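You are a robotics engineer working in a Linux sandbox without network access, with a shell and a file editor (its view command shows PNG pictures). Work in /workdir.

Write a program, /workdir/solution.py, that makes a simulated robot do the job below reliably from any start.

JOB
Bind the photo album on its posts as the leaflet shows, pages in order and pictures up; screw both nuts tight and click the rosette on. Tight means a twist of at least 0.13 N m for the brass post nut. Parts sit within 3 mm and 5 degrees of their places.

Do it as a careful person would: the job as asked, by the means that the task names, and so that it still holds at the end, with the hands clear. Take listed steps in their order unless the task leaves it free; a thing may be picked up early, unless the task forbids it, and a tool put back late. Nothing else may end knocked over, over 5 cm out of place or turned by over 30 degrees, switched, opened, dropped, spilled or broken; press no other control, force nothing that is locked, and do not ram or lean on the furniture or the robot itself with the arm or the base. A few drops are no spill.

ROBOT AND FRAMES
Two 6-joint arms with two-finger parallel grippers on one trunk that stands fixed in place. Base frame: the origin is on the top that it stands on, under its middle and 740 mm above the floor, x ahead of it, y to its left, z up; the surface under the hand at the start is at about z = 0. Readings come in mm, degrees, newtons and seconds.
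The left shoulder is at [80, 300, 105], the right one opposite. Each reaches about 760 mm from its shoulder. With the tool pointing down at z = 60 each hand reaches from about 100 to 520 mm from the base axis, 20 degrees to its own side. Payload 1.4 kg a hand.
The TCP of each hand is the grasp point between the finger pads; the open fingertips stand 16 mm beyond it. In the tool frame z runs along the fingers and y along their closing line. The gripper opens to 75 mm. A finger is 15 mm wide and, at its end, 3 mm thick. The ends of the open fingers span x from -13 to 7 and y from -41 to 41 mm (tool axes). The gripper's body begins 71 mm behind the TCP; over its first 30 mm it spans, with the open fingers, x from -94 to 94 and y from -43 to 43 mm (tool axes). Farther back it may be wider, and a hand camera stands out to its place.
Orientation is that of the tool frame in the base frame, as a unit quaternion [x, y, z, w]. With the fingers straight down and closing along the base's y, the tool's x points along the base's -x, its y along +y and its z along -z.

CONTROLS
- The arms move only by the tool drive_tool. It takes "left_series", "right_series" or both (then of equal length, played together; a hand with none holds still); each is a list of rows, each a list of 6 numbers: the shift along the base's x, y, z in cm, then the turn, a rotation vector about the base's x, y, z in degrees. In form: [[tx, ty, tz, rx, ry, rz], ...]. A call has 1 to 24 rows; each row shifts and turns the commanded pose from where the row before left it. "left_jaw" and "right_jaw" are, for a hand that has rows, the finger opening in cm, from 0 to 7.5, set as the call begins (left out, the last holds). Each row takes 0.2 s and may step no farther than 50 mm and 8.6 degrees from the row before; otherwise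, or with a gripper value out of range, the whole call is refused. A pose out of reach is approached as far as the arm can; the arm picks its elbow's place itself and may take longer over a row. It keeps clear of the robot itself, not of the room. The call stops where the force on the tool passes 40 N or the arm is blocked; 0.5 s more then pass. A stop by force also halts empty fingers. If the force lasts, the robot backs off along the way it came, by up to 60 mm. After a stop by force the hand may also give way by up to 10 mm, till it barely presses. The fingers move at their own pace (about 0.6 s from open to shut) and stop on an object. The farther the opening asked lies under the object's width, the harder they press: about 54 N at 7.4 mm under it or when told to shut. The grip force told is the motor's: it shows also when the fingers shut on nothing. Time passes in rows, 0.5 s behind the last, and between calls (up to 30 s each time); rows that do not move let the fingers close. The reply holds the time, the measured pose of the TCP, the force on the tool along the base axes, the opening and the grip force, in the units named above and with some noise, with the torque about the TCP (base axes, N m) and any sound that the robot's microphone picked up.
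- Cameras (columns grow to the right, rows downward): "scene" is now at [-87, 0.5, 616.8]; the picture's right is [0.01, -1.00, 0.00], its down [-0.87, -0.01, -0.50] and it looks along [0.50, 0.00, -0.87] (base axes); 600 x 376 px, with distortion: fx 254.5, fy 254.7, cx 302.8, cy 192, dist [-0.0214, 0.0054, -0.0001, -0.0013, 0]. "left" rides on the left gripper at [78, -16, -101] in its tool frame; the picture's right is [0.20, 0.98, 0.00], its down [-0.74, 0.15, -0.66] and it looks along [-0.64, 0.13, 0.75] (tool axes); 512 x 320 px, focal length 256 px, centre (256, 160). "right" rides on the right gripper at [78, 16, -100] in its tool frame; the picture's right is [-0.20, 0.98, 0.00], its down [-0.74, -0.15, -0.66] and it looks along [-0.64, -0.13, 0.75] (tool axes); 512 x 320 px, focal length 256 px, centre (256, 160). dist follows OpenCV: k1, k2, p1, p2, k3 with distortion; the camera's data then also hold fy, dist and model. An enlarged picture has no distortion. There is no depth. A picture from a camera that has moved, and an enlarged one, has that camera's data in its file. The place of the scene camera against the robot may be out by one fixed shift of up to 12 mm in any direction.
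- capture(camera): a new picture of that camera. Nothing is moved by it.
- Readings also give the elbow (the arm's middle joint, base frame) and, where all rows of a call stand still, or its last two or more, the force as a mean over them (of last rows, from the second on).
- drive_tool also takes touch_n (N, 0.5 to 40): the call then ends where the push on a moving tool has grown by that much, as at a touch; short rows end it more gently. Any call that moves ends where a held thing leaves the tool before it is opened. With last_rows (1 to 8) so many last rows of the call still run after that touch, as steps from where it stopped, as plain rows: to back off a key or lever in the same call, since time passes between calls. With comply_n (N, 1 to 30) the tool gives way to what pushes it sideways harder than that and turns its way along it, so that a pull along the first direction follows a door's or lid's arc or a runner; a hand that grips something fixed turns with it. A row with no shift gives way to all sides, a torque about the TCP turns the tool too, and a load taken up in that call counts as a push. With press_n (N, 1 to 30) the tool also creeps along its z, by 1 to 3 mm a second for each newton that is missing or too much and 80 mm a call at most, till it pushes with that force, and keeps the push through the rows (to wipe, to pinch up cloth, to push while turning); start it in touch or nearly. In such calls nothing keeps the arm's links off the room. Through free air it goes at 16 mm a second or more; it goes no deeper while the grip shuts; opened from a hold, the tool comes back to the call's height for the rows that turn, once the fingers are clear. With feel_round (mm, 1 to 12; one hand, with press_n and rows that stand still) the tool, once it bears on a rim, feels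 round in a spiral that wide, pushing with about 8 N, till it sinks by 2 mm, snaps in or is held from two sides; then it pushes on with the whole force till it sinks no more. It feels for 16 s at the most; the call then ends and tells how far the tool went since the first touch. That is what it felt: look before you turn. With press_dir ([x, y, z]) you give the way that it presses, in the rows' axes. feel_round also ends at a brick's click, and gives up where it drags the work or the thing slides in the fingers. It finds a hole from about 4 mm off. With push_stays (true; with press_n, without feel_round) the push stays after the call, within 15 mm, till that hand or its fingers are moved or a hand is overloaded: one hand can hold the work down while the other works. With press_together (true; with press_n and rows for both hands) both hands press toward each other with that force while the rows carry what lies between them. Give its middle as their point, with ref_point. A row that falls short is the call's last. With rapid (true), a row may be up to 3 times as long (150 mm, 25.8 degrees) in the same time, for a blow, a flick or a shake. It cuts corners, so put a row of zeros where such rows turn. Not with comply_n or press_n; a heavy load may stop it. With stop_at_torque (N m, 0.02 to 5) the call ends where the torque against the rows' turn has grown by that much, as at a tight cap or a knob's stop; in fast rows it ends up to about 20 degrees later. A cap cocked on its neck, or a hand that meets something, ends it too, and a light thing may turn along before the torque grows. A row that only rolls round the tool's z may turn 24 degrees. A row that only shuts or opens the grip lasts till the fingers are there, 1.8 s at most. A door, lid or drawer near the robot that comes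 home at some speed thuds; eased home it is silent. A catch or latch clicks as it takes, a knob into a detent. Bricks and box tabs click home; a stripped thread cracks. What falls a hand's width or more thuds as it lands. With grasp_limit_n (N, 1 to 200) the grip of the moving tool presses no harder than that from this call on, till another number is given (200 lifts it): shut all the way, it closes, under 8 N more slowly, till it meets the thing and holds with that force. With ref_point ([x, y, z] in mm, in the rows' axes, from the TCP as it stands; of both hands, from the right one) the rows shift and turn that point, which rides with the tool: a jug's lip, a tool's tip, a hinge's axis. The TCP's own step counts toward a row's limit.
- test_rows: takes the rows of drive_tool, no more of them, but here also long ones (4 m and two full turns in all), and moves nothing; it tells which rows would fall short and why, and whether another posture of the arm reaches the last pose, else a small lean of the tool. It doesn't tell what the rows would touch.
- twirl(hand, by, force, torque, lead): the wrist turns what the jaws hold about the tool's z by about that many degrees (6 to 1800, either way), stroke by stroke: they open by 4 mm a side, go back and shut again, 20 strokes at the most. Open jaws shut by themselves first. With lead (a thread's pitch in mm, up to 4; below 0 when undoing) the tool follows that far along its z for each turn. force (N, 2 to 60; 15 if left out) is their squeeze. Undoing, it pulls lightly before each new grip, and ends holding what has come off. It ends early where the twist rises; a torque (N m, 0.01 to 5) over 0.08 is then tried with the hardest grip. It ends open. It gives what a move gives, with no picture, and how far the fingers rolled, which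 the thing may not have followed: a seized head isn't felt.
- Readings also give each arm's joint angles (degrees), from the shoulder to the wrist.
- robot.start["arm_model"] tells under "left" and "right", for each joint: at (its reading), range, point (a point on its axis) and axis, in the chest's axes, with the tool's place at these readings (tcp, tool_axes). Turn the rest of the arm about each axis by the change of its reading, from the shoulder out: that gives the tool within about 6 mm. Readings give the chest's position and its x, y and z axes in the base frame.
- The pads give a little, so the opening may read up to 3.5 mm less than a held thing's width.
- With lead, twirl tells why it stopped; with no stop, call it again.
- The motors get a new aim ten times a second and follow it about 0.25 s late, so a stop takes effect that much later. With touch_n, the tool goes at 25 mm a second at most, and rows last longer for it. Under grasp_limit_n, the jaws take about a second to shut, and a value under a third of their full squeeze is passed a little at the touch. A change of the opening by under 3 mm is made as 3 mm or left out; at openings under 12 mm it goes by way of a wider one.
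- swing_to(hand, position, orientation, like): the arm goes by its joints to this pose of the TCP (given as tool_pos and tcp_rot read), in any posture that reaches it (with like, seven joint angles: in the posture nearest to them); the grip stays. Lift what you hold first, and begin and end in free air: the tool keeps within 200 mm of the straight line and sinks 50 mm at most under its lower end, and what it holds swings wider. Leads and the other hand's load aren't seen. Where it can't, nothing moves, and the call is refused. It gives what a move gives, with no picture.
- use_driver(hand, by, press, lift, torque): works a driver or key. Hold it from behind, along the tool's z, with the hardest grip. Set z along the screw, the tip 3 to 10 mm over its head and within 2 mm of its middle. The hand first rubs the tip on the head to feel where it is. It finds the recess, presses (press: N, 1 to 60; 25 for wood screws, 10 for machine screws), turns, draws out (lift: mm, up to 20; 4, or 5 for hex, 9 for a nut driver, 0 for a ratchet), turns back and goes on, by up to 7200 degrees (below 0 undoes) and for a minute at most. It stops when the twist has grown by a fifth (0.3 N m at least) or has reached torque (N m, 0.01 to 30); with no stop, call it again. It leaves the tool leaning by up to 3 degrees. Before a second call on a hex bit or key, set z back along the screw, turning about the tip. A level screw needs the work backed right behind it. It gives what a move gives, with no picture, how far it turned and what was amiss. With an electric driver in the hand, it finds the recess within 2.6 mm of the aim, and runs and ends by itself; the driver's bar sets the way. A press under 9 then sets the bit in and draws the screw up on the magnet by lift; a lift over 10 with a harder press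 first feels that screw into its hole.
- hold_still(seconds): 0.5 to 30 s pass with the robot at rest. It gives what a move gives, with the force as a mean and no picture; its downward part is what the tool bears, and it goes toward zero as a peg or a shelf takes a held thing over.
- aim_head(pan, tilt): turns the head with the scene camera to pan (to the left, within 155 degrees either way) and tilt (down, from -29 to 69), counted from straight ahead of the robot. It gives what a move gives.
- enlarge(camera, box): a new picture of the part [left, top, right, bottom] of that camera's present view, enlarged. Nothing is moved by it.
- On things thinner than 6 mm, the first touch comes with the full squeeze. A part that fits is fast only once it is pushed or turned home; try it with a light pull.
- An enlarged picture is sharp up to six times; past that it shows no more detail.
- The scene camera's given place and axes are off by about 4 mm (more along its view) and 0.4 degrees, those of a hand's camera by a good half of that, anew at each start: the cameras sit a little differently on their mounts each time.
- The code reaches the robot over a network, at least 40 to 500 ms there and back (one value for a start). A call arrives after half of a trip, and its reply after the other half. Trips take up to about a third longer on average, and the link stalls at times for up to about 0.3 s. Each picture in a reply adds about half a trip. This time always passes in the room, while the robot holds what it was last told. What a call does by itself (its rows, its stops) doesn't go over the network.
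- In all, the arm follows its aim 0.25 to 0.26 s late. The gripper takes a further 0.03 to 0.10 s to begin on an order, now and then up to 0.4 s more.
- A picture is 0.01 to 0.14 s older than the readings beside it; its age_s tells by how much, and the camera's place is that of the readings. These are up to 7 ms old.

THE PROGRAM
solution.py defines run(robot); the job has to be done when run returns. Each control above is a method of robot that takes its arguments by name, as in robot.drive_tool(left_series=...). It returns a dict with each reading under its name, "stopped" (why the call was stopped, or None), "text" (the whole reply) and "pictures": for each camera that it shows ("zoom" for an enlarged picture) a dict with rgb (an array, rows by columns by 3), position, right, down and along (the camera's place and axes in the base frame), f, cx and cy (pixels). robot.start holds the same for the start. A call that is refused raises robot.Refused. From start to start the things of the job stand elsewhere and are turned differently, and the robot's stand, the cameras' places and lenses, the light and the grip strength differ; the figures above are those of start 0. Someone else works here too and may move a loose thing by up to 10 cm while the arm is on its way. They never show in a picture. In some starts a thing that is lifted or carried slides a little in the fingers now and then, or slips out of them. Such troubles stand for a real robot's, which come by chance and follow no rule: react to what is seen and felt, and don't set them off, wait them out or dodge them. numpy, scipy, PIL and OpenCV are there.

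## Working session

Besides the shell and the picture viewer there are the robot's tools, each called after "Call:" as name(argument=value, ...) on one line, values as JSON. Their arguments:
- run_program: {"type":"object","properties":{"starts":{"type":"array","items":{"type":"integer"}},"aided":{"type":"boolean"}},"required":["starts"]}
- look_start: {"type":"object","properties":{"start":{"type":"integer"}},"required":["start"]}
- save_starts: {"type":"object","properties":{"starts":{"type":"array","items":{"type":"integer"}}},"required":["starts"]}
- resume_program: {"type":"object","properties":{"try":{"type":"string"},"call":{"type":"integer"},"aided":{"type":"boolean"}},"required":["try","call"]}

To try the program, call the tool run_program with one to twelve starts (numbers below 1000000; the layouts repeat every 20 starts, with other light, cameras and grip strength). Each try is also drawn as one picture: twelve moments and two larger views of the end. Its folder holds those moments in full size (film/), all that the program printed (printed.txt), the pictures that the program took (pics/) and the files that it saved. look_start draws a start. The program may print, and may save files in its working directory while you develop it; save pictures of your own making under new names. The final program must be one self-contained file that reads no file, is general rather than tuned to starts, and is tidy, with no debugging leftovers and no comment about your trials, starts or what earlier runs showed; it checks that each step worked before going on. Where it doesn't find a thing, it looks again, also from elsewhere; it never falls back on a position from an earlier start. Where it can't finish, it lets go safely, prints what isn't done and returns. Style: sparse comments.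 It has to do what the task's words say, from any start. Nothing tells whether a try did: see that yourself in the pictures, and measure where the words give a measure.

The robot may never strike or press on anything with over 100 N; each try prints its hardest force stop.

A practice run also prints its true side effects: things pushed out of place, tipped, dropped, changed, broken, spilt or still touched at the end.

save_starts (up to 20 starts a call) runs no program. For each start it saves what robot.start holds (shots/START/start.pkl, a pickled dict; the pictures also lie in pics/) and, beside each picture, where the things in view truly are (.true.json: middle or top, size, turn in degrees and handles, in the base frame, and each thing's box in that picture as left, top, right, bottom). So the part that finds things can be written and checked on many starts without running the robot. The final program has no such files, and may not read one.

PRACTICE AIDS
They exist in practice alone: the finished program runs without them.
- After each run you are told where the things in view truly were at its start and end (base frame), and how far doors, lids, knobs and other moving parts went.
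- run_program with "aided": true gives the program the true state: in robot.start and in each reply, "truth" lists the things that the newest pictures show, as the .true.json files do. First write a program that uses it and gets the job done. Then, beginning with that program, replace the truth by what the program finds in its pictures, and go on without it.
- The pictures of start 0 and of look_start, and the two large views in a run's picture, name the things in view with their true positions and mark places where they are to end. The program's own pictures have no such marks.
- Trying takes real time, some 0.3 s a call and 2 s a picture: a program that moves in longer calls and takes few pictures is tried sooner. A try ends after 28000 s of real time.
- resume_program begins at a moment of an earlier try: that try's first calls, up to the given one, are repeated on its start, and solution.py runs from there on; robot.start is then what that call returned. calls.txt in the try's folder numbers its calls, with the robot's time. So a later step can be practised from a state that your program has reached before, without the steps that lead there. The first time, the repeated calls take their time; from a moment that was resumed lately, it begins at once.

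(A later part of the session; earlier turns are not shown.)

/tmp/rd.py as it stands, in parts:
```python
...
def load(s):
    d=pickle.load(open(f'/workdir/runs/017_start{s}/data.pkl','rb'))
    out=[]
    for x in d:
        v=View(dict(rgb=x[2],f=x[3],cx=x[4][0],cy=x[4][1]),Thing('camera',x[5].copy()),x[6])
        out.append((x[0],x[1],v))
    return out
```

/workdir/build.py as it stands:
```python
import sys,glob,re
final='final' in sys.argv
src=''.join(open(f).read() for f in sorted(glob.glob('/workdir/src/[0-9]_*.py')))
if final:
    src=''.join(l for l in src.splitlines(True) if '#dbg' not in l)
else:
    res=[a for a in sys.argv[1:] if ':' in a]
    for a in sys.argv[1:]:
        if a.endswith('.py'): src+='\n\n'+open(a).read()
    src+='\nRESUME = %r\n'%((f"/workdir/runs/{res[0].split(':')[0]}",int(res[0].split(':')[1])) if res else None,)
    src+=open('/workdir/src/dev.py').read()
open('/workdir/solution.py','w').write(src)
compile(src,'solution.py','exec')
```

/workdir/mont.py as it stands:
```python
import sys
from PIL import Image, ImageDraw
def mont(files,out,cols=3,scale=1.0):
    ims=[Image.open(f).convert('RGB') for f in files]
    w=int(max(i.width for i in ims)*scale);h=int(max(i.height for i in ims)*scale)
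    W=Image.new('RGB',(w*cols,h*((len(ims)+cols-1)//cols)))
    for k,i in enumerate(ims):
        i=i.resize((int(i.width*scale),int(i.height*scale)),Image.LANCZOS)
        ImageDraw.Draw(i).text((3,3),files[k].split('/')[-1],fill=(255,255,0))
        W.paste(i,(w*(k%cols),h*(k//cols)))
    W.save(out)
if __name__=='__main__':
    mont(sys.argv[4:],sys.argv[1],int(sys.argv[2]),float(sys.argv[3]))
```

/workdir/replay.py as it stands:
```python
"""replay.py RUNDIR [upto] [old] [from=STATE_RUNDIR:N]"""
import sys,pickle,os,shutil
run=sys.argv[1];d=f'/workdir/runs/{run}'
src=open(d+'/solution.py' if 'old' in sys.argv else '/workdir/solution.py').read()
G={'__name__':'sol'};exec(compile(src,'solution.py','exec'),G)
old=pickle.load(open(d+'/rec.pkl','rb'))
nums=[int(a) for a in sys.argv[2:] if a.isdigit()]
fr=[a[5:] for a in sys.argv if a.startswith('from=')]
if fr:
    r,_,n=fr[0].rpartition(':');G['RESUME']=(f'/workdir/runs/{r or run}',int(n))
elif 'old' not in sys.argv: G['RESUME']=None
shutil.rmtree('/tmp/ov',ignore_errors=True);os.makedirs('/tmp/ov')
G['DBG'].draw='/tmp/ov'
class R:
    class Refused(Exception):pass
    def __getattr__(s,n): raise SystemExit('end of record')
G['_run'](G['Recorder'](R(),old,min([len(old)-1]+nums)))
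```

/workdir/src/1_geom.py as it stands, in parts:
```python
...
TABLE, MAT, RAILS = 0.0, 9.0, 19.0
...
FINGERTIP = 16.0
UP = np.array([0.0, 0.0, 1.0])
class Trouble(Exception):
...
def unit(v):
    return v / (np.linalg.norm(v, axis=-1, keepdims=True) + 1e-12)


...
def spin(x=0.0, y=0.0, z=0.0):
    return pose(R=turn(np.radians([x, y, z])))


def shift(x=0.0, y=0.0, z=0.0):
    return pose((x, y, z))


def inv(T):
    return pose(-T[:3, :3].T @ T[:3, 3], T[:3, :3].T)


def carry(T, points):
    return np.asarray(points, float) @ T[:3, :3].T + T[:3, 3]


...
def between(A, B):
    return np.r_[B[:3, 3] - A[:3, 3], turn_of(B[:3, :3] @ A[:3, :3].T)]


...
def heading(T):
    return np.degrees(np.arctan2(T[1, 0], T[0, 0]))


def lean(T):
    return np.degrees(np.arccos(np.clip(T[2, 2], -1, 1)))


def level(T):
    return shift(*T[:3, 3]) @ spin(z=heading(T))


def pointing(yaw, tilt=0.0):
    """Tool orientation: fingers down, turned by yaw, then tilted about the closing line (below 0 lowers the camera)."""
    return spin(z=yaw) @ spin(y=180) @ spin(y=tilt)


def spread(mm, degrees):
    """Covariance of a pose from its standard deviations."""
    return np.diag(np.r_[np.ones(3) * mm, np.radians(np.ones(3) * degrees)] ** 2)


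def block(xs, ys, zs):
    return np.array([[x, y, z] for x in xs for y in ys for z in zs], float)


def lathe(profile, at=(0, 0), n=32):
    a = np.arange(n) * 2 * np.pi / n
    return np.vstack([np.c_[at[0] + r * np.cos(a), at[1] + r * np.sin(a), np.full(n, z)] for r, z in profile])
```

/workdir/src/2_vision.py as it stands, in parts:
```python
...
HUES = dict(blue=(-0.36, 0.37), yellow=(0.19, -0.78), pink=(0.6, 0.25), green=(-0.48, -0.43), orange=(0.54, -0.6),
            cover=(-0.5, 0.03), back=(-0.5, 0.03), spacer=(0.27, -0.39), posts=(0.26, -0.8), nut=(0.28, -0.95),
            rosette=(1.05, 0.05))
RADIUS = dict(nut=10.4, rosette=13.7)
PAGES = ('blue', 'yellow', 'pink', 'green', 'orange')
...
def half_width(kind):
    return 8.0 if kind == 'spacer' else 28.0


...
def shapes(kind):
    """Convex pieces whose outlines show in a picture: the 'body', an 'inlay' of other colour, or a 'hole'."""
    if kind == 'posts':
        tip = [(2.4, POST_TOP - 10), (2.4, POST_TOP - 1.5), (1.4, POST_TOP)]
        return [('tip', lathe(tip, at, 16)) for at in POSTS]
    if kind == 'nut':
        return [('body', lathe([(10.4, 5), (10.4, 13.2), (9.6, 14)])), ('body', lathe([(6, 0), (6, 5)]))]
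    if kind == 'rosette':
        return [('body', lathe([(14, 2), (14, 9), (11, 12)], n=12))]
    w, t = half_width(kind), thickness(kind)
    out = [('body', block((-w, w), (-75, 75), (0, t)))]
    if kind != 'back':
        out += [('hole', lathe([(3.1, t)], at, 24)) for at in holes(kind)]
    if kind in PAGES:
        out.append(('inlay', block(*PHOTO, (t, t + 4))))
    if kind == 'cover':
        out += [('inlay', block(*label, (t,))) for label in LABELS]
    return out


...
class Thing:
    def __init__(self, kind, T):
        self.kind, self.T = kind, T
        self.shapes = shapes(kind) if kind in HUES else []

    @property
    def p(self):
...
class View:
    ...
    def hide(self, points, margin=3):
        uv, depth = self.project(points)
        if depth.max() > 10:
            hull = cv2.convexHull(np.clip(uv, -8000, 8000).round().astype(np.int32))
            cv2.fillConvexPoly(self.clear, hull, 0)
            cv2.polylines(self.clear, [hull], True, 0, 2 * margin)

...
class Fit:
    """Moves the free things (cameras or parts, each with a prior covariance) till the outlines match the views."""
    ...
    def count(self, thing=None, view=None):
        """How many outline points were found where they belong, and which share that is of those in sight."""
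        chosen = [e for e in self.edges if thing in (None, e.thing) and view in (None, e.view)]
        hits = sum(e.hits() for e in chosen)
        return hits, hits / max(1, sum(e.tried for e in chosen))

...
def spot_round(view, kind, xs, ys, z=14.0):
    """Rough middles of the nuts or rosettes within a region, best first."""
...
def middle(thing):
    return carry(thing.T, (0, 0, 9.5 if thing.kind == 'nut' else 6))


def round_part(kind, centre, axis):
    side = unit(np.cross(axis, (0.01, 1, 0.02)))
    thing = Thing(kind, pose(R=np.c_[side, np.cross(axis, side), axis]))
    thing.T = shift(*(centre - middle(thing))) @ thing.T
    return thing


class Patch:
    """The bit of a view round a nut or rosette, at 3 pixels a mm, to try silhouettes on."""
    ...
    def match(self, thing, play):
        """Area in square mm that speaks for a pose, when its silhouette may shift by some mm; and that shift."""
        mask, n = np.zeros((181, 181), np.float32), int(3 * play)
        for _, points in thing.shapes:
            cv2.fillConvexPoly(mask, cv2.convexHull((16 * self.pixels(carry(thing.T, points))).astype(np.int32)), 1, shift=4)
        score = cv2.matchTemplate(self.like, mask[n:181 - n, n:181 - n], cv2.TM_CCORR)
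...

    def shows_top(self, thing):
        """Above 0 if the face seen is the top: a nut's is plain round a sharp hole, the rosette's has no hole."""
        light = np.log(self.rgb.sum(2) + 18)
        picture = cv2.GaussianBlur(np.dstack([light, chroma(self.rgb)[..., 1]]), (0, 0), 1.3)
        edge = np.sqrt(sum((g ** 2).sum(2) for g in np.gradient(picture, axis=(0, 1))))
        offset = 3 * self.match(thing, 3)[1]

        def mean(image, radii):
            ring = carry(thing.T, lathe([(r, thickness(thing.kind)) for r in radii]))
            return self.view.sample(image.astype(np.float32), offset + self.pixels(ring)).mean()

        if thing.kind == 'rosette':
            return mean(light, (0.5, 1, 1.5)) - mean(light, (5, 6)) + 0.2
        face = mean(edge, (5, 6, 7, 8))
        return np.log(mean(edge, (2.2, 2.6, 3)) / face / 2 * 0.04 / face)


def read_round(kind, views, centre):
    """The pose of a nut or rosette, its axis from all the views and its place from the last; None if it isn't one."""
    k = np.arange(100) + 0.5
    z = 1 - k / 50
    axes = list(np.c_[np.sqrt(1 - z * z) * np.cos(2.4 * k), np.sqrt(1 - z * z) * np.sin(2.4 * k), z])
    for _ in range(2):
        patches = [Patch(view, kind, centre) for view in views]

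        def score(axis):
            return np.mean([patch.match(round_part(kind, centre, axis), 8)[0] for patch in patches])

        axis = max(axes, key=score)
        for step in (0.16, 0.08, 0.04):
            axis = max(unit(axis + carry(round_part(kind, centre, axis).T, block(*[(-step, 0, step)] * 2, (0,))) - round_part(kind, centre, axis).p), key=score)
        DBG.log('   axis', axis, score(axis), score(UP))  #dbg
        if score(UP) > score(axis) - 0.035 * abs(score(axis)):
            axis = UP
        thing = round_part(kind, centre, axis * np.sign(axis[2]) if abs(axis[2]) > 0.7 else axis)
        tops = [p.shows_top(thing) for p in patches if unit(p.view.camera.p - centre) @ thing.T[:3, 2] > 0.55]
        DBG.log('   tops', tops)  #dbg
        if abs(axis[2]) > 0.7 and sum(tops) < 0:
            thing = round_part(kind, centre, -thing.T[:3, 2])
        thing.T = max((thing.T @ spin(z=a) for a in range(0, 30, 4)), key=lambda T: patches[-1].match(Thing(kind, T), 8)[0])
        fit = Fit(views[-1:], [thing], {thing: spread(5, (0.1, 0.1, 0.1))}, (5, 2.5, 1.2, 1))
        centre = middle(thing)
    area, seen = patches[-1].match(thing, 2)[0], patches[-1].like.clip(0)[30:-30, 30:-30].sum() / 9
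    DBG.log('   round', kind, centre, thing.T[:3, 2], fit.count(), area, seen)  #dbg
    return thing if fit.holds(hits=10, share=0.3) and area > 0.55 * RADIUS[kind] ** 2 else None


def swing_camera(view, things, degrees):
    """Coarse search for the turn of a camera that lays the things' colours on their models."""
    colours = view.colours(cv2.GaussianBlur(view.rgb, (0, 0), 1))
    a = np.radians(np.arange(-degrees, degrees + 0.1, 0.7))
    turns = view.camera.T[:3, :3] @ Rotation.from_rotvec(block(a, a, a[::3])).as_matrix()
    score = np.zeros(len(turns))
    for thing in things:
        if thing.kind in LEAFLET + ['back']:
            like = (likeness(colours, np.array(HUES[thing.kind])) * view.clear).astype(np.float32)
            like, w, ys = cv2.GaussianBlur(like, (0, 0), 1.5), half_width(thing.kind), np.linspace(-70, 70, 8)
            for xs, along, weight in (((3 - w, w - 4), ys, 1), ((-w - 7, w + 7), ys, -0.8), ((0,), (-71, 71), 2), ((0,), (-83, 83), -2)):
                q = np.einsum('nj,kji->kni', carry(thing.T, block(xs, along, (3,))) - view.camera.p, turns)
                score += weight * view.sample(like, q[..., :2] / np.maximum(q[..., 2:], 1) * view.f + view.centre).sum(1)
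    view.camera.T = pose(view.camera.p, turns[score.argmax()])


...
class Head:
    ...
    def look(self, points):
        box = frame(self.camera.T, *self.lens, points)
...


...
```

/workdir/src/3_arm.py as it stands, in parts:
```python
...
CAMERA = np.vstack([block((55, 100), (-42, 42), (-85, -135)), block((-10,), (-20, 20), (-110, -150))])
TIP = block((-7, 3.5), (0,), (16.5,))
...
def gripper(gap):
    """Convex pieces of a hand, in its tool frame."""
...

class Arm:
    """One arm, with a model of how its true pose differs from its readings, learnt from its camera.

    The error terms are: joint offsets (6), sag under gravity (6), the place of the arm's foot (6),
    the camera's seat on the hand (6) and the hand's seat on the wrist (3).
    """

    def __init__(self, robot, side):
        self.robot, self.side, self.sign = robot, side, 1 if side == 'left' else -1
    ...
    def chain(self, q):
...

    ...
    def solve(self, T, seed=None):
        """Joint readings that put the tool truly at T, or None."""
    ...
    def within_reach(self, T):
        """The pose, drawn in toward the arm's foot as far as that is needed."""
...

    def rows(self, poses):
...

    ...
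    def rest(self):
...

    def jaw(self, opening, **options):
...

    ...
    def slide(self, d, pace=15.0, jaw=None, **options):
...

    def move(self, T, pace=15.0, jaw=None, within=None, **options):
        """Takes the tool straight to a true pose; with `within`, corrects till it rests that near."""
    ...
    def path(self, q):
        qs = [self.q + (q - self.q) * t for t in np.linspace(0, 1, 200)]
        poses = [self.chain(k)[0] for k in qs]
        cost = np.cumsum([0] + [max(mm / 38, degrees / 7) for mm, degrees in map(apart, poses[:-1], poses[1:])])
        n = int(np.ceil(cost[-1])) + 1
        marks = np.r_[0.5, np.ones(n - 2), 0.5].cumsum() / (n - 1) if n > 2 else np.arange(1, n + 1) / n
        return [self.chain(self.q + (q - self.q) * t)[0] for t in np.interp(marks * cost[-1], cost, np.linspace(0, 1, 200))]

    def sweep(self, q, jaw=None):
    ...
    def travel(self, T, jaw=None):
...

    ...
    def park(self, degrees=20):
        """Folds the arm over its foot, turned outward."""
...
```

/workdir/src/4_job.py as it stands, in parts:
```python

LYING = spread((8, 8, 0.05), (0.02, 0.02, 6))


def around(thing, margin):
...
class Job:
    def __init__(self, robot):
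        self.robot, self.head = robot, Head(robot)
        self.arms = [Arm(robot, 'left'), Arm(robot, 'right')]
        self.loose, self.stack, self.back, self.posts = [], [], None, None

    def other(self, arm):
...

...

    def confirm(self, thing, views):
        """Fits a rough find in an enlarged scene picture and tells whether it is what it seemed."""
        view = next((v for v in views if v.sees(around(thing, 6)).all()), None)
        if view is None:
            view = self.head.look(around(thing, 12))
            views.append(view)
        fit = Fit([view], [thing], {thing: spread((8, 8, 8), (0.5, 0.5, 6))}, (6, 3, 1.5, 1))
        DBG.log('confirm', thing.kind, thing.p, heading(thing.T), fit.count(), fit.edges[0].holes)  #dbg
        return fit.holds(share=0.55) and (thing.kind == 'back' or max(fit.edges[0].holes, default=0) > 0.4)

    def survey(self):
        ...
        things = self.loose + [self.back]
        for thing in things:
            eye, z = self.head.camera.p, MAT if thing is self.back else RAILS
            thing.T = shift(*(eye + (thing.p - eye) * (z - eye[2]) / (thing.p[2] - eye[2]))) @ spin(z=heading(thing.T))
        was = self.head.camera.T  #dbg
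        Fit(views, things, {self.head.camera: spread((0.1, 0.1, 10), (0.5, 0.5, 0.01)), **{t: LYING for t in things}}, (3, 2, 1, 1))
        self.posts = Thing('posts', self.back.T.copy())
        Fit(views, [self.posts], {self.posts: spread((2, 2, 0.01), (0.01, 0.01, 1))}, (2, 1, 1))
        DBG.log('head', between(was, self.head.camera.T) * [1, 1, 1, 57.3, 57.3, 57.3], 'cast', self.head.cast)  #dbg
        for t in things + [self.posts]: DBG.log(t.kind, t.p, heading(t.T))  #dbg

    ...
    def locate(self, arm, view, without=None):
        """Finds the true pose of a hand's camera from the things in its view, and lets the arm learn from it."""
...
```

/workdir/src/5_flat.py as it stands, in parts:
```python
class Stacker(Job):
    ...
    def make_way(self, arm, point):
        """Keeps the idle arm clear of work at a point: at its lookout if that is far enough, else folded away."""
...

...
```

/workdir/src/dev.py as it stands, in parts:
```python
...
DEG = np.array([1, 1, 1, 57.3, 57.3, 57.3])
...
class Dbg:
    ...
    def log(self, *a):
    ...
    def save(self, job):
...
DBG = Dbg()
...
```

```bash
cd /workdir; python3 - <<'E'
p='src/2_vision.py';s=open(p).read()
s=s.replace("lathe([(14, 2), (14, 9), (11, 12)], n=12)","lathe([(14.1, 2), (14.1, 9), (11, 12)], n=12)")
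s=s.replace("RADIUS = dict(nut=10.4, rosette=13.7)","RADIUS = dict(nut=10.4, rosette=13.8)")
s=s.replace("/ face / 2 * 0.04 / face)","/ face * 0.015 / face)")
s=s.replace("""            return mean(light, (0.5, 1, 1.5)) - mean(light, (5, 6)) + 0.2""","""            return 5 * (mean(light, (0.5, 1, 1.5)) - mean(light, (5, 6))) + 1.5""")
a=s.index("def read_round(");b=s.index("def swing_camera(")
s=s[:a]+'''def axis_of(patches, kind, centre, leans):
    """The axis of a round part that explains its silhouettes: upright or at one of the leans, either way round."""
    def score(axis):
        return np.mean([patch.match(round_part(kind, centre, axis), 8)[0] for patch in patches])

    def leaning(angle, azimuth):
        return (spin(z=azimuth) @ spin(y=angle))[:3, 2]

    angle, azimuth = max(((a, b) for a in leans for b in range(0, 360, 15)), key=lambda k: score(leaning(*k)))
    play = (-6, 0, 6) if len(leans) > 3 else (0,)
    axis = max((leaning(angle + a, azimuth + b) for a in play for b in range(-9, 10, 3)), key=score)
    DBG.log('   axis', axis, score(axis), score(UP))  #dbg
    if max(score(UP), score(-UP)) > score(axis) - (0.02 if len(leans) > 3 else 0.04) * abs(score(axis)):
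        axis = UP
    evidence = (score(axis) - score(-axis)) / 4 * (kind == 'nut')
    for patch in patches:
        facing = unit(patch.view.camera.p - centre) @ axis
        if abs(facing) > 0.6:
            evidence += np.sign(facing) * np.clip(patch.shows_top(round_part(kind, centre, np.sign(facing) * axis)), -2, 2) / len(patches)
    DBG.log('   evidence', evidence)  #dbg
    return axis if evidence >= 0 else -axis


def read_round(kind, views, centre, leans):
    """The pose of a nut or rosette, its axis from all the views and its place from the last; None if it isn't one."""
    for _ in range(2):
        patches = [Patch(view, kind, centre) for view in views]
        thing = round_part(kind, centre, axis_of(patches, kind, centre, leans))
        thing.T = max((thing.T @ spin(z=a) for a in range(0, 30, 3)), key=lambda T: patches[-1].match(Thing(kind, T), 8)[0])
        fit = Fit(views[-1:], [thing], {thing: spread(5, 0.1)}, (5, 2.5, 1.2, 1))
        centre = middle(thing)
    area = patches[-1].match(thing, 2)[0]
    DBG.log('   round', kind, centre, thing.T[:3, 2], fit.count(), area)  #dbg
    return thing if fit.holds(hits=10, share=0.3) and area > 0.55 * RADIUS[kind] ** 2 else None


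'''+s[b:]
s=s.replace("""        self.shapes = shapes(kind) if kind in HUES else []
""","""        self.shapes = shapes(kind) if kind in HUES else []
        self.views = []
""")
open(p,'w').write(s)

p='src/3_arm.py';s=open(p).read()
s=s.replace('''class Arm:''','''def skin(gap):
    """Points all over a hand with its camera."""
    t = np.linspace(0, 1, 9)[:, None, None, None]
    pieces = gripper(gap) + [CAMERA, block((-94, 94), (-43, 43), (-71, -101))]
    return np.unique(np.vstack([(piece[:, None] * t + piece * (1 - t)).reshape(-1, 3) for piece in pieces]).round(1), axis=0)


class Arm:''',1)
s=s.replace("""        return [self.chain(self.q + (q - self.q) * t)[0] for t in np.interp(marks * cost[-1], cost, np.linspace(0, 1, 200))]
""","""        low = min(poses[0][2, 3], poses[-1][2, 3])
        poses = [self.chain(self.q + (q - self.q) * t)[0] for t in np.interp(marks * cost[-1], cost, np.linspace(0, 1, 200))]
        return [shift(z=max(0, low - T[2, 3])) @ T for T in poses]

    def allows(self, poses):
        \"\"\"Asks the robot whether the tool gets to the first pose and on through the others without meeting it.\"\"\"
        qs = [self.solve(T) for T in poses]
        if any(q is None for q in qs):
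            return False
        way = self.path(qs[0])
        way = way[::-1][::len(way) // 12 + 1][::-1] + [self.chain(q)[0] for q in qs[1:]]
        try:
            return 'fall short' not in self.robot.test_rows(**{self.side + '_series': self.rows(way)})['text']
        except self.robot.Refused:
            return False
""")
open(p,'w').write(s)

p='src/4_job.py';s=open(p).read()
s=s.replace("""LYING = spread((8, 8, 0.05), (0.02, 0.02, 6))
""","""LYING = spread((8, 8, 0.05), (0.02, 0.02, 6))
BOARD = ((-154, 208), (-282, 282))
""")
s=s.replace("""        self.loose, self.stack, self.back, self.posts = [], [], None, None
""","""        self.loose, self.stack, self.rounds, self.fitted = [], [], [], []
        self.back = self.posts = self.board = self.fixtures = None
""")
s=s.replace("""        DBG.log('head', between""","""        self.board = shift(z=-self.back.p[2]) @ level(self.back.T)
        self.fixtures = [carry(self.board, block(*BOARD, (MAT,))), carry(self.board, block((-37, 37), (-84, 84), (RAILS,)))]
        for thing in self.loose:
            w = max(15, half_width(thing.kind) - 3)
            self.fixtures += [carry(thing.T, block((-w, w), (y - 4, y + 4), (0,))) for y in (-44, 44)]
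        DBG.log('head', between""")
s=s.replace("""    def confirm(self""",'''    def inside_mat(self, point):
        """How far inside the mat's edge a point lies."""
        x, y, _ = carry(inv(self.board), point)
        return min(x - BOARD[0][0], BOARD[0][1] - x, y - BOARD[1][0], BOARD[1][1] - y)

    def heights(self, without=None):
        """A plan of how high things stand on and round the board, in cells of 2 mm, each thing with a margin."""
        things = [t for t in self.loose + self.stack + self.rounds + self.fitted + [self.posts] if t is not without]
        plan = np.zeros((500, 700), np.float32)
        for points in sorted(self.fixtures + [carry(t.T, p) for t in things for _, p in t.shapes], key=lambda p: p[:, 2].max()):
            hull = cv2.convexHull(self.cells(points)[:, ::-1].copy())
            cv2.fillConvexPoly(plan, hull, points[:, 2].max())
            cv2.polylines(plan, [hull], True, points[:, 2].max(), 2)
        x, y = np.mgrid[-500:500:2, -700:700:2]
        leaflet, neighbours = 1.6 * (x - BOARD[0][1]) + 5, 45.0 * (np.abs(y) > BOARD[1][1] + 30)
        return np.maximum(plan, np.maximum(leaflet, neighbours))

    def cells(self, points):
        return np.clip(carry(inv(self.board), points)[:, :2] / 2 + (250, 350), 0, (499, 699)).round().astype(np.int32)

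    def clearance(self, plan, T, hand):
        """By how much the points of a hand stay over the plan; its body is given more room than its fingers."""
        points = carry(T, hand)
        return (points[:, 2] - plan[tuple(self.cells(points).T)] - 3 * (hand[:, 2] < -20)).min()

    def confirm(self''',1)
open(p,'w').write(s)
E
cat > src/6_round.py <<'E'


HOVER = 98.0
STEEPEST = 38.0


def hover(T):
    return shift(z=HOVER - T[2, 3]) @ T


class Handler(Stacker):
    """Finds the nuts and the rosette, and regrips them on the mat till they sit upright in the fingers."""

    def leans(self, kind, point):
        """The angles that a round part can rest at: any at the mat's edge or next to something, else only a few."""
        ring = np.array(point) + lathe([(4, 0), (9, 0), (14, 0)], n=12)
        if np.ptp(self.heights_of_fixtures(ring)) > 1:
            return range(20, 170, 14)
        return (48, 90) if kind == 'nut' else (90,)

    def heights_of_fixtures(self, points):
        rounds, self.rounds = self.rounds, []
        plan, self.rounds = self.heights(), rounds
        return plan[tuple(self.cells(points).T)]

    def screen(self, view, point=None):
        """Hides the album and the flat parts in a view; with a point, only those nearer than that."""
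        for thing in self.loose + self.stack + self.fitted:
            if point is None or np.linalg.norm(thing.p - view.camera.p) < np.linalg.norm(point - view.camera.p):
                view.hide(thing.points(), 1)
        return view

    def note_rounds(self, view, kinds, closer):
        """Adds the round parts that show in a view; `closer` gives an enlarged view of a point."""
        corners = carry(self.board, block((-340, 200), (-300, 300), (0,)))
        for kind in kinds:
            for point in spot_round(view, kind, *list(zip(corners.min(0), corners.max(0)))[:2]):
                x, y, _ = carry(inv(self.board), point)
                if x < BOARD[0][1] and abs(y) < 300 and all(np.linalg.norm((middle(t) - point)[:2]) > 16 for t in self.rounds):
                    near = self.screen(closer(point + block(*[(-32, 32)] * 3)), point)
                    thing = read_round(kind, [near], point, self.leans(kind, point))
                    if thing is not None:
                        thing.views = [near]
                        self.rounds.append(self.grounded(thing, near))

    def grounded(self, thing, view):
        """Slides a part along the line of sight till it rests on the mat or the table."""
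        floor = MAT if self.inside_mat(middle(thing)) > (-5 if lean(thing.T) % 180 < 5 else 8) else TABLE
        ray = middle(thing) - view.camera.p
        low = carry(thing.T, lathe([(RADIUS[thing.kind], 0)]))[:, 2].min() if thing.kind == 'rosette' else np.inf
        thing.T = shift(*ray * (floor - min(low, thing.points()[:, 2].min())) / ray[2]) @ thing.T
        return thing

    def lacking(self):
        have = [t.kind for t in self.rounds + self.fitted]
        return [kind for kind, count in (('nut', 2), ('rosette', 1)) if have.count(kind) < count]

    def scan(self):
        """Looks for the missing round parts with the scene camera."""
        for xs, ys in ((a, b) for a in ((-340, -60), (-100, 210)) for b in ((-300, 20), (-20, 300))):
            if self.lacking():
                view = self.screen(self.head.look(carry(self.board, block(xs, ys, (14,)))))
                self.note_rounds(view, self.lacking(), self.head.look)

    def search(self, kind):
        """A round part of that kind: a known one, else one found with the arms folded away or by a hand's camera."""
        def known():
            return next((t for t in self.rounds if t.kind == kind), None)

        for degrees in (20, 80):
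            if known() is None:
                for arm in self.arms:
                    arm.park(degrees)
                self.scan()
        for arm in sorted(self.arms, key=lambda a: np.linalg.norm(a.pivots[0] - self.posts.p)):
            poses = [shift(*arm.pivots[0, :2], 150) @ spin(z=arm.sign * a) @ shift(x=230) @ pointing(0, 35) for a in (50, 0, -50, -100)]
            poses += [arm.within_reach(self.board @ shift(x, arm.sign * y, 140) @ pointing(-arm.sign * 45, 0)) for x, y in ((30, 0), (40, 160))]
            for T in poses:
                if known() is None and arm.room(arm.solve(T)) > 1:
                    self.other(arm).park()
                    arm.travel(T, 75)
                    self.note_rounds(self.screen(arm.look()), [kind], arm.look)
        if known() is None:
            raise Trouble(f'no {kind} is to be seen')
        return known()

    def grip_pose(self, thing, yaw, tilt):
        """The tool pose that has the finger pads on a round part's rim, the tips just off the floor."""
        R, w, centre = pointing(yaw, tilt), abs(tilt) / 45, middle(thing)
        corner = min(carry(R, TIP), key=lambda c: c[2])
        anchor = carry(R, (0, 0, FINGERTIP)) * (1 - w) + corner * w
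        height = max(centre[2] - 6 - w, thing.points()[:, 2].min() + (2.5 if thing.kind == 'nut' else 0.5))
        return shift(*(centre - anchor)[:2], height - corner[2]) @ R

    def righting(self, axis, tilt):
        """The tilt at which to set down a part with this axis in the tool's frame, and how many grips then remain."""
        def outcome(t):
            angle = np.degrees(np.arccos(np.clip(carry(pointing(0, t), axis)[2], -1, 1)))
            left = 1 + angle / 40 if angle < 24 else 2 + abs(angle - 90) / 40 if 72 < angle < 108 else 3 if angle > 172 else 9
            return left + abs(t) / 400, t

        return min(outcome(t) for t in np.r_[tilt, np.linspace(-STEEPEST, STEEPEST, 39)])

    def set_down_pose(self, thing, arm, T, tilt, upright, user):
        """Where on the bare mat an arm that grips a part at T can set it down at a tilt, and go on from there."""
        plan, hand, hold = self.heights(thing), skin(2 * RADIUS[thing.kind] + 16), inv(T) @ thing.T
        choices = []
        for spot in carry(self.board, block((-125, -90), (-100, -50, 0, 50, 100), (MAT,))):
            if plan[tuple(self.cells(spot + lathe([(0, 0), (14, 0), (28, 0)], n=12)).T)].max() > MAT + 1:
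                continue
            if user.room(user.solve(shift(*spot[:2], 40) @ pointing(np.degrees(user.facing(spot)[0] * user.axes[0, 2])))) < 3:
                continue
            for yaw in range(-120, 121, 30):
                poses = []
                for t in (tilt,) if upright else (tilt, -STEEPEST, STEEPEST):
                    held = Thing(thing.kind, pointing(yaw, t) @ hold)
                    low = min(held.points()[:, 2].min() - 2 * (thing.kind == 'rosette'), carry(pointing(yaw, t), TIP)[:, 2].min() - 1.5)
                    poses.append(shift(*(spot - middle(held))[:2], MAT - low) @ pointing(yaw, t))
                if min(self.clearance(plan, P, hand) for P in poses) > 0:
                    room = min(arm.room(arm.solve(Q)) for P in poses for Q in (P, hover(P)))
                    choices.append((min(room, 15) + min(np.linalg.norm((spot - arm.pivots[0])[:2]), 300) / 30 - 99 * (room < 2), poses))
        for score, poses in sorted(choices, key=lambda c: -c[0])[:6]:
            if score > 0 and arm.allows([hover(poses[0]), poses[0]] + [Q for P in poses[1:] for Q in (hover(P), P)]):
                return poses[0]
        return None

    def ways(self, thing, user):
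        """Grips on a round part, best first, as (arm, yaw, tilt, rise, tilt to set it down at or None, ends upright)."""
        axis, plan, hand = thing.T[:3, 2], self.heights(thing), skin(2 * RADIUS[thing.kind] + 16)
        if abs(axis[2]) < 0.99:
            yaws = np.degrees(np.arctan2(axis[1], axis[0])) + np.array([0, 180])
        else:
            yaws = np.arange(0, 360, 15) if thing.kind == 'nut' else heading(thing.T) + np.arange(15, 360, 30)
        choices = []
        for yaw in yaws:
            for tilt in (0, -12, 12, -22, 22, -30, 30, -STEEPEST, STEEPEST):
                T = self.grip_pose(thing, yaw, tilt)
                rise = max(0, 0.5 - self.clearance(plan, T, hand))
                if rise > (3.5 if thing.kind == 'nut' or axis[2] < 0.99 else 1):
                    continue
                left, after = self.righting(axis @ T[:3, :3], tilt)
                for arm in self.arms:
                    room = arm.room(arm.solve(T))
                    room = min(room, arm.room(arm.solve(hover(T)))) if room > 1 else room
                    final = arm is user and tilt == 0 and axis[2] > 0.999 and rise < 1.5
                    cost = (0 if final else left) + rise / 8 + abs(tilt) / 150 - min(room, 20) / 50
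                    if room > 1:
                        choices.append((cost, (arm, yaw, tilt, rise, None if final else after, left < 1.9)))
        return [way for _, way in sorted(choices, key=lambda c: c[0])]

    def plan_round(self, thing, user):
        """The best of those grips that the robot's own body leaves room for, with the pose to set the part down at."""
        ways, refused = self.ways(thing, user), []
        for arm, yaw, tilt, rise, after, upright in ways:
            if len(refused) > 60 or any(a is arm and t == tilt and abs(y - yaw) < 20 for a, y, t in refused):
                continue
            T = shift(z=rise) @ self.grip_pose(thing, yaw, tilt)
            self.make_way(self.other(arm), T[:3, 3])
            if arm.allows([hover(T), shift(z=25) @ T, T]):
                if after is not None:
                    self.other(arm).park()
                down = None if after is None else self.set_down_pose(thing, arm, T, after, upright, user)
                DBG.log('plan', thing.kind, middle(thing), thing.T[:3, 2], arm.side, yaw, tilt, rise, after, len(refused), down is None or (down[:3, 3], heading(down) + 180))  #dbg
                if after is None or down is not None:
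                    return arm, yaw, tilt, rise, down
            refused.append((arm, yaw, tilt))
        raise Trouble(f'the {thing.kind} cannot be gripped where it lies')

    def look_again(self, arm, thing):
        """Measures a round part with a hand's camera; false if it lies otherwise than thought, or is gone."""
        was, axis = middle(thing), thing.T[:3, 2]
        view = self.screen(arm.look(was + block(*[(-36, 36)] * 3)), was)
        spots = spot_round(view, thing.kind, was[0] + np.array([-14, 14]), was[1] + np.array([-14, 14]), was[2])
        spot = min(spots, key=lambda p: np.linalg.norm(p - was), default=was)
        if np.linalg.norm(spot - was) > 12:
            thing.views = []
        found = read_round(thing.kind, thing.views[-3:] + [view], spot, self.leans(thing.kind, spot))
        if found is None:
            self.rounds.remove(thing)
            return False
        thing.T, thing.views = found.T, thing.views + [view]
        return thing.T[:3, 2] @ axis > 0.98 and np.linalg.norm(middle(thing) - was) < 14

    def holds(self, arm, thing):
        """Checks by the opening and the hand's camera that a round part is in the fingers, and notes where."""
        thing.T = arm.T @ self.hold
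        view = arm.look(middle(thing) + block(*[(-30, 30)] * 3))
        fit = Fit([view], [thing], {thing: spread(2, 2)}, (4, 2, 1))
        DBG.log('holds', arm.gap, carry(inv(arm.T), middle(thing)), between(arm.T @ self.hold, thing.T) * DEG, fit.count())  #dbg
        self.hold = inv(arm.T) @ thing.T
        return abs(arm.gap + 1 - 2 * RADIUS[thing.kind]) < 4 and fit.holds(hits=8, share=0.25)

    def let_go(self, arm, thing):
        arm.jaw(2 * RADIUS[thing.kind] + 14)
        arm.rest()
        arm.move(hover(arm.T))

    def fetch(self, kind, user):
        """Ends with a nut or the rosette upright in the fingers of that arm, clear of everything."""
        for _ in range(14):
            thing = self.search(kind)
            arm, yaw, tilt, rise, down = self.plan_round(thing, user)

            def grip():
                return shift(z=rise) @ self.grip_pose(thing, yaw, tilt)

            arm.travel(hover(grip()), 75)
            if not self.look_again(arm, thing):
                continue
            arm.move(shift(z=24) @ grip(), jaw=2 * RADIUS[kind] + 16, pace=20)
            if not self.look_again(arm, thing):
                arm.move(hover(arm.T))
                continue
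            arm.move(shift(z=8) @ grip(), pace=8)
            arm.move(grip(), pace=4, within=1.0)
            DBG.log('at grip', between(grip(), arm.T) * DEG, arm.force)  #dbg
            arm.jaw(0, grasp_limit_n=40)
            self.rounds.remove(thing)
            self.hold = inv(arm.T) @ thing.T
            self.hold = shift(y=-carry(self.hold, (0, 0, 9))[1]) @ self.hold
            if abs(arm.gap + 1 - 2 * RADIUS[kind]) > 4:
                self.let_go(arm, thing)
                continue
            planned = self.hold
            arm.slide(np.r_[0, 0, 20, 0, 0, 0], pace=10)
            arm.move(hover(arm.T), pace=20)
            if not self.holds(arm, thing):
                continue
            if down is None:
                return thing
            arm.travel(hover(down))
            self.locate(arm, arm.look())
            arm.move(shift(z=8) @ down, pace=20)
            arm.move(down, pace=4, within=1.0)
            DBG.log('set down', between(down, arm.T) * DEG, arm.force)  #dbg
            thing.T, thing.views = arm.T @ self.hold, []
            axis = thing.T[:3, 2]
            thing.T = round_part(kind, middle(thing), np.sign(axis[2]) * UP if abs(axis[2]) > 0.8 else unit(axis * [1, 1, 0])).T
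            self.let_go(arm, thing)
            self.rounds.insert(0, thing)
        raise Trouble(f'the {kind} was not got into the fingers')
E
cat > /tmp/e6.py <<'E'
def run(robot):
    job = DBG.load(robot)
    job.__class__ = Handler
    if not hasattr(job,'rounds'):
        job.rounds, job.fitted = [], []
        job.board = shift(z=-job.back.p[2]) @ level(job.back.T)
        job.fixtures = [carry(job.board, block(*BOARD, (MAT,))), carry(job.board, block((-37, 37), (-84, 84), (RAILS,)))]
        for x,y,w in [(-96,195,25),(-9,195,25),(78,195,25),(165,195,25),(165,-195,25),(78,-195,25),(-95,-195,15),(-45,-195,15),(5,-195,15),(105,0,15),(155,0,15)]:
            job.fixtures += [carry(job.board@shift(x,y,19), block((-w, w), (k - 4, k + 4), (0,))) for k in (-44, 44)]
    arm=job.arms[0]
    job.search('nut')
    job.rounds.sort(key=lambda t:-t.T[2,2])
    job.nut=job.fetch('nut',arm)
    DBG.save(job)
E
python3 build.py 016_start0:467 /tmp/e6.py
```

```text
(no output)
```

Call:
resume_program(try="016_start0", call=467)

```text
start 0: the program ran to its end; ended at 625 s after 86 calls; force stops 0; side effects: album nut1 is still touched; picture: runs/019_start0/film.png
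truly, at the start (base frame, mm): blue album page middle [341.0, 282.0, 23.0], turned -90.0 degrees; brown spacer strip middle [255.0, -108.0, 21.0], turned -90.0 degrees; yellow album page middle [515.0, -108.0, 23.0], turned -90.0 degrees; brown spacer strip middle [305.0, -108.0, 21.0], turned -90.0 degrees; pink album page middle [515.0, 282.0, 23.0], turned -90.0 degrees; brown spacer strip middle [355.0, -108.0, 21.0], turned -90.0 degrees; green album page middle [254.0, 282.0, 23.0], turned -90.0 degrees; brown spacer strip middle [455.0, 87.0, 21.0], turned -90.0 degrees; orange album page middle [428.0, -108.0, 23.0], turned -90.0 degrees; brown spacer strip middle [505.0, 87.0, 21.0], turned -90.0 degrees; teal front cover middle [428.0, 282.0, 24.0], turned -90.0 degrees; brass post nut middle [187.0, 244.0, 10.0], turned -90.0 degrees; brass post nut middle [143.0, 143.0, 7.0], turned 139.0 degrees; red rosette stud middle [239.0, 66.0, 15.0], turned -153.0 degrees; letter e block middle [418.0, -282.0, 21.0], turned -93.0 degrees; heart block middle [344.0, -282.0, 21.0], turned -89.0 degrees
truly, at the end (base frame, mm): blue album page middle [350.0, 88.0, 17.0], turned -90.0 degrees; brown spacer strip middle [371.0, 88.0, 19.0], turned -90.0 degrees; yellow album page middle [351.0, 88.0, 24.0], turned -90.0 degrees; brown spacer strip middle [370.0, 87.0, 26.0], turned -90.0 degrees; pink album page middle [350.0, 87.0, 31.0], turned -90.0 degrees; brown spacer strip middle [370.0, 87.0, 33.0], turned -90.0 degrees; green album page middle [350.0, 88.0, 38.0], turned -90.0 degrees; orange album page middle [351.0, 87.0, 45.0], turned -90.0 degrees; teal front cover middle [351.0, 87.0, 54.0], turned -90.0 degrees; brass post nut middle [213.0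, 184.0, 20.0], turned -176.0 degrees; brass post nut middle [88.0, 79.0, 87.0], turned 129.0 degrees; red rosette stud middle [239.0, 66.0, 15.0], turned -153.0 degrees; letter o block middle [270.0, -357.0, 21.0], turned -96.0 degrees; letter t block middle [344.0, -357.0, 21.0], turned -87.0 degrees; letter k block middle [270.0, -282.0, 21.0], turned -85.0 degrees; heart block middle [344.0, -282.0, 21.0], turned -89.0 degrees
4 -0.19 -0.05  0.06] [ 0.4 -1.3 10.8]
[553 625s] holds 19.5 [ 0.31  0.83 10.53] [ 0.93  0.05  0.28  0.03  0.   -0.13] (24, 0.44)
[553 625s] SAVED 553
 real 111s
```

```bash
cd /workdir; cut -c1-190 runs/019_start0/log.txt; python3 replay.py 019_start0 old from=016_start0:467 >/dev/null; python3 mont.py /tmp/m.png 4 0.4 $(ls /tmp/ov/*.png | tail -16)
```

```text
[472 491s]    axis [ 0.12 -0.73  0.67] 171.47 168.23
[472 491s]    evidence 2.16
[472 491s]    axis [ 0.12 -0.73  0.67] 172.86 170.16
[472 491s]    evidence 2.15
[472 491s]    round nut [153.44 146.57   9.9 ] [-0.  0.  1.] (39, 0.61) 170.93
[473 491s]    axis [-1.   -0.05  0.  ] 147.24 129.11
[473 491s]    evidence 3.56
[473 491s]    axis [-1.  0.  0.] 148.23 130.72
[473 491s]    evidence 3.65
[473 491s]    round nut [194.36 247.59  11.76] [-1. -0.  0.] (37, 0.67) 147.61
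[474 491s]    axis [-0.99 -0.1   0.  ] 245.06 307.46
[474 491s]    evidence 1.56
[474 491s]    axis [-0.99 -0.1   0.  ] 245.42 308.08
[474 491s]    evidence 1.56
[474 491s]    round rosette [250.    70.21  13.89] [-0. -0.  1.] (49, 1.0) 312.86
[477 501s] locate right 0 (75, 0.68)
[477 501s] locate right 4 (74, 0.67)
[478 501s] plan nut [153.6  146.66   9.5 ] [-0.  0.  1.] left 300 0 0 None 0 True
[480 505s]    axis [-0.55  0.5   0.67] 176.76 177.23
[480 505s]    evidence 2.15
[480 505s]    axis [-0.55  0.5   0.67] 178.68 179.54
[480 505s]    evidence 2.13
[480 505s]    round nut [154.6  146.71   7.71] [-0.  0.  1.] (50, 0.64) 185.12
[482 507s]    axis [ 0.12 -0.73  0.67] 64.75 58.13
[482 507s]    evidence -0.23
[482 507s]    axis [ 0.12 -0.73  0.67] 64.75 58.13
[482 507s]    evidence -0.23
[482 507s]    round nut [154.6  146.71   7.71] [-0.12  0.73 -0.67] (0, 0.0) -162.06
[488 516s] plan nut [194.99 248.12  10.35] [-1. -0.  0.] left 0.0 -12 0 -12.0 2 (array([236.47, 193.13,  29.95]), 240.0)
[490 519s]    axis [-0.99 -0.05  0.1 ] 158.93 144.53
[490 519s]    evidence 2.51
[490 519s]    axis [-0.99 -0.05  0.1 ] 157.68 141.9
[490 519s]    evidence 2.64
[490 519s]    round nut [197.33 249.13   9.69] [-0.99 -0.05  0.1 ] (64, 0.7) 167.14
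[492 522s]    axis [-0.99 -0.05  0.1 ] 164.57 155.26
[492 522s]    evidence 2.39
[492 522s]    axis [-1.  0.  0.] 160.09 148.08
[492 522s]    evidence 3.02
[492 522s]    round nut [196.43 248.42  10.84] [-1. -0.  0.] (56, 0.73) 163.96
[495 529s] at grip [-0.01 -0.71 -0.37 -0.08  0.03  0.3 ] [ 0.3 -1.   0.2]
[499 534s] holds 19.5 [-0.2   0.37 10.35] [ 0.6   0.34  0.18 -0.08 -0.65 -0.19] (35, 0.59)
[501 540s] locate left 0 (152, 0.85)
[501 540s] cam left miss [-0.23 -0.59 -0.72  0.08  0.18 -0.16] sd [1.   0.73 1.41]
[504 544s] set down [ 0.68 -0.56  0.02 -0.02 -0.19 -0.19] [ 0.  -0.2  0.8]
[510 555s] locate right 0 (70, 0.62)
[510 555s] locate right 4 (68, 0.61)
[513 559s] plan nut [236.31 190.35  19.89] [0.51 0.86 0.  ] left 239.43 -38.0 0 38.0 0 (array([270.42, 147.32,  29.23]), 90.0)
[515 562s]    axis [0.5  0.87 0.  ] 189.29 184.82
[515 562s]    evidence -1.03
[515 562s]    axis [0.3  0.68 0.67] 188.34 183.92
[515 562s]    evidence -0.94
[515 562s]    round nut [234.68 191.68  19.81] [ 0. -0. -1.] (72, 0.56) 184.96
[517 570s] plan nut [234.68 191.68  19.81] [ 0. -0. -1.] right 105 -38.0 0 38.0 0 True
[518 570s] plan nut [234.68 191.68  19.81] [ 0. -0. -1.] right 75 -38.0 0 38.0 1 True
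[519 570s] plan nut [234.68 191.68  19.81] [ 0. -0. -1.] right 45 -38.0 0 38.0 2 True
[522 577s] locate right 0 (74, 0.67)
[522 577s] locate right 4 (76, 0.68)
[525 582s] plan nut [234.68 191.68  19.81] [ 0. -0. -1.] left 15 -38.0 0 38.0 3 (array([264.8 , 181.71,  30.72]), 240.0)
[527 585s]    axis [0.54 0.84 0.  ] 165.34 160.97
[527 585s]    evidence -1.85
[527 585s]    axis [0.54 0.84 0.  ] 167.59 163.21
[527 585s]    evidence -1.36
[527 585s]    round nut [238.83 191.53  19.05] [-0.  0. -1.] (60, 0.54) 147.77
[529 587s]    axis [-0.41 -0.91  0.  ] 155.75 151.39
[529 587s]    evidence -1.07
[529 587s]    axis [-0.5  -0.87  0.  ] 164.29 158.82
[529 587s]    evidence -1.16
[529 587s]    round nut [236.4  189.86  19.98] [ 0.  0. -1.] (48, 0.52) 155.79
[531 591s] at grip [-0.67 -0.51 -0.25  0.01 -0.32 -0.07] [0.2 0.7 1.1]
[539 603s]    axis [-0.37  0.64  0.67] 169.02 166.83
[539 603s]    evidence 2.09
[539 603s]    axis [-0.37  0.64  0.67] 170.77 169.29
[539 603s]    evidence 2.15
[539 603s]    round nut [98.63 81.19 10.1 ] [-0.  0.  1.] (41, 0.6) 170.11
[540 603s]    axis [-0.05  1.    0.  ] 143.15 109.19
[540 603s]    evidence 6.05
[540 603s]    axis [-0.05  1.    0.  ] 143.4 109.26
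[540 603s]    evidence 6.08
[540 603s]    round nut [224.76 192.17  15.01] [-0.05  1.   -0.  ] (36, 0.68) 143.36
[541 603s] plan nut [98.81 81.25  9.5 ] [-0.  0.  1.] left 300 0 0 None 0 True
[543 610s]    axis [-0.37  0.64  0.67] 177.15 177.16
[543 610s]    evidence 2.12
[543 610s]    axis [-0.44  0.6   0.67] 180.06 180.76
[543 610s]    evidence 2.12
[543 610s]    round nut [99.85 80.53  6.55] [0. 0. 1.] (50, 0.64) 187.94
[545 613s]    axis [-0.44  0.6   0.67] 181.98 183.26
[545 613s]    evidence 1.6
[545 613s]    axis [-0.47  0.58  0.67] 179.28 180.56
[545 613s]    evidence 1.83
[545 613s]    round nut [100.75  79.83   7.48] [0. 0. 1.] (44, 0.64) 178.92
[549 619s] at grip [ 0.03 -0.87  0.44 -0.19 -0.05  0.06] [ 0.4 -1.3 10.8]
[553 625s] holds 19.5 [ 0.31  0.83 10.53] [ 0.93  0.05  0.28  0.03  0.   -0.13] (24, 0.44)
[553 625s] SAVED 553
```

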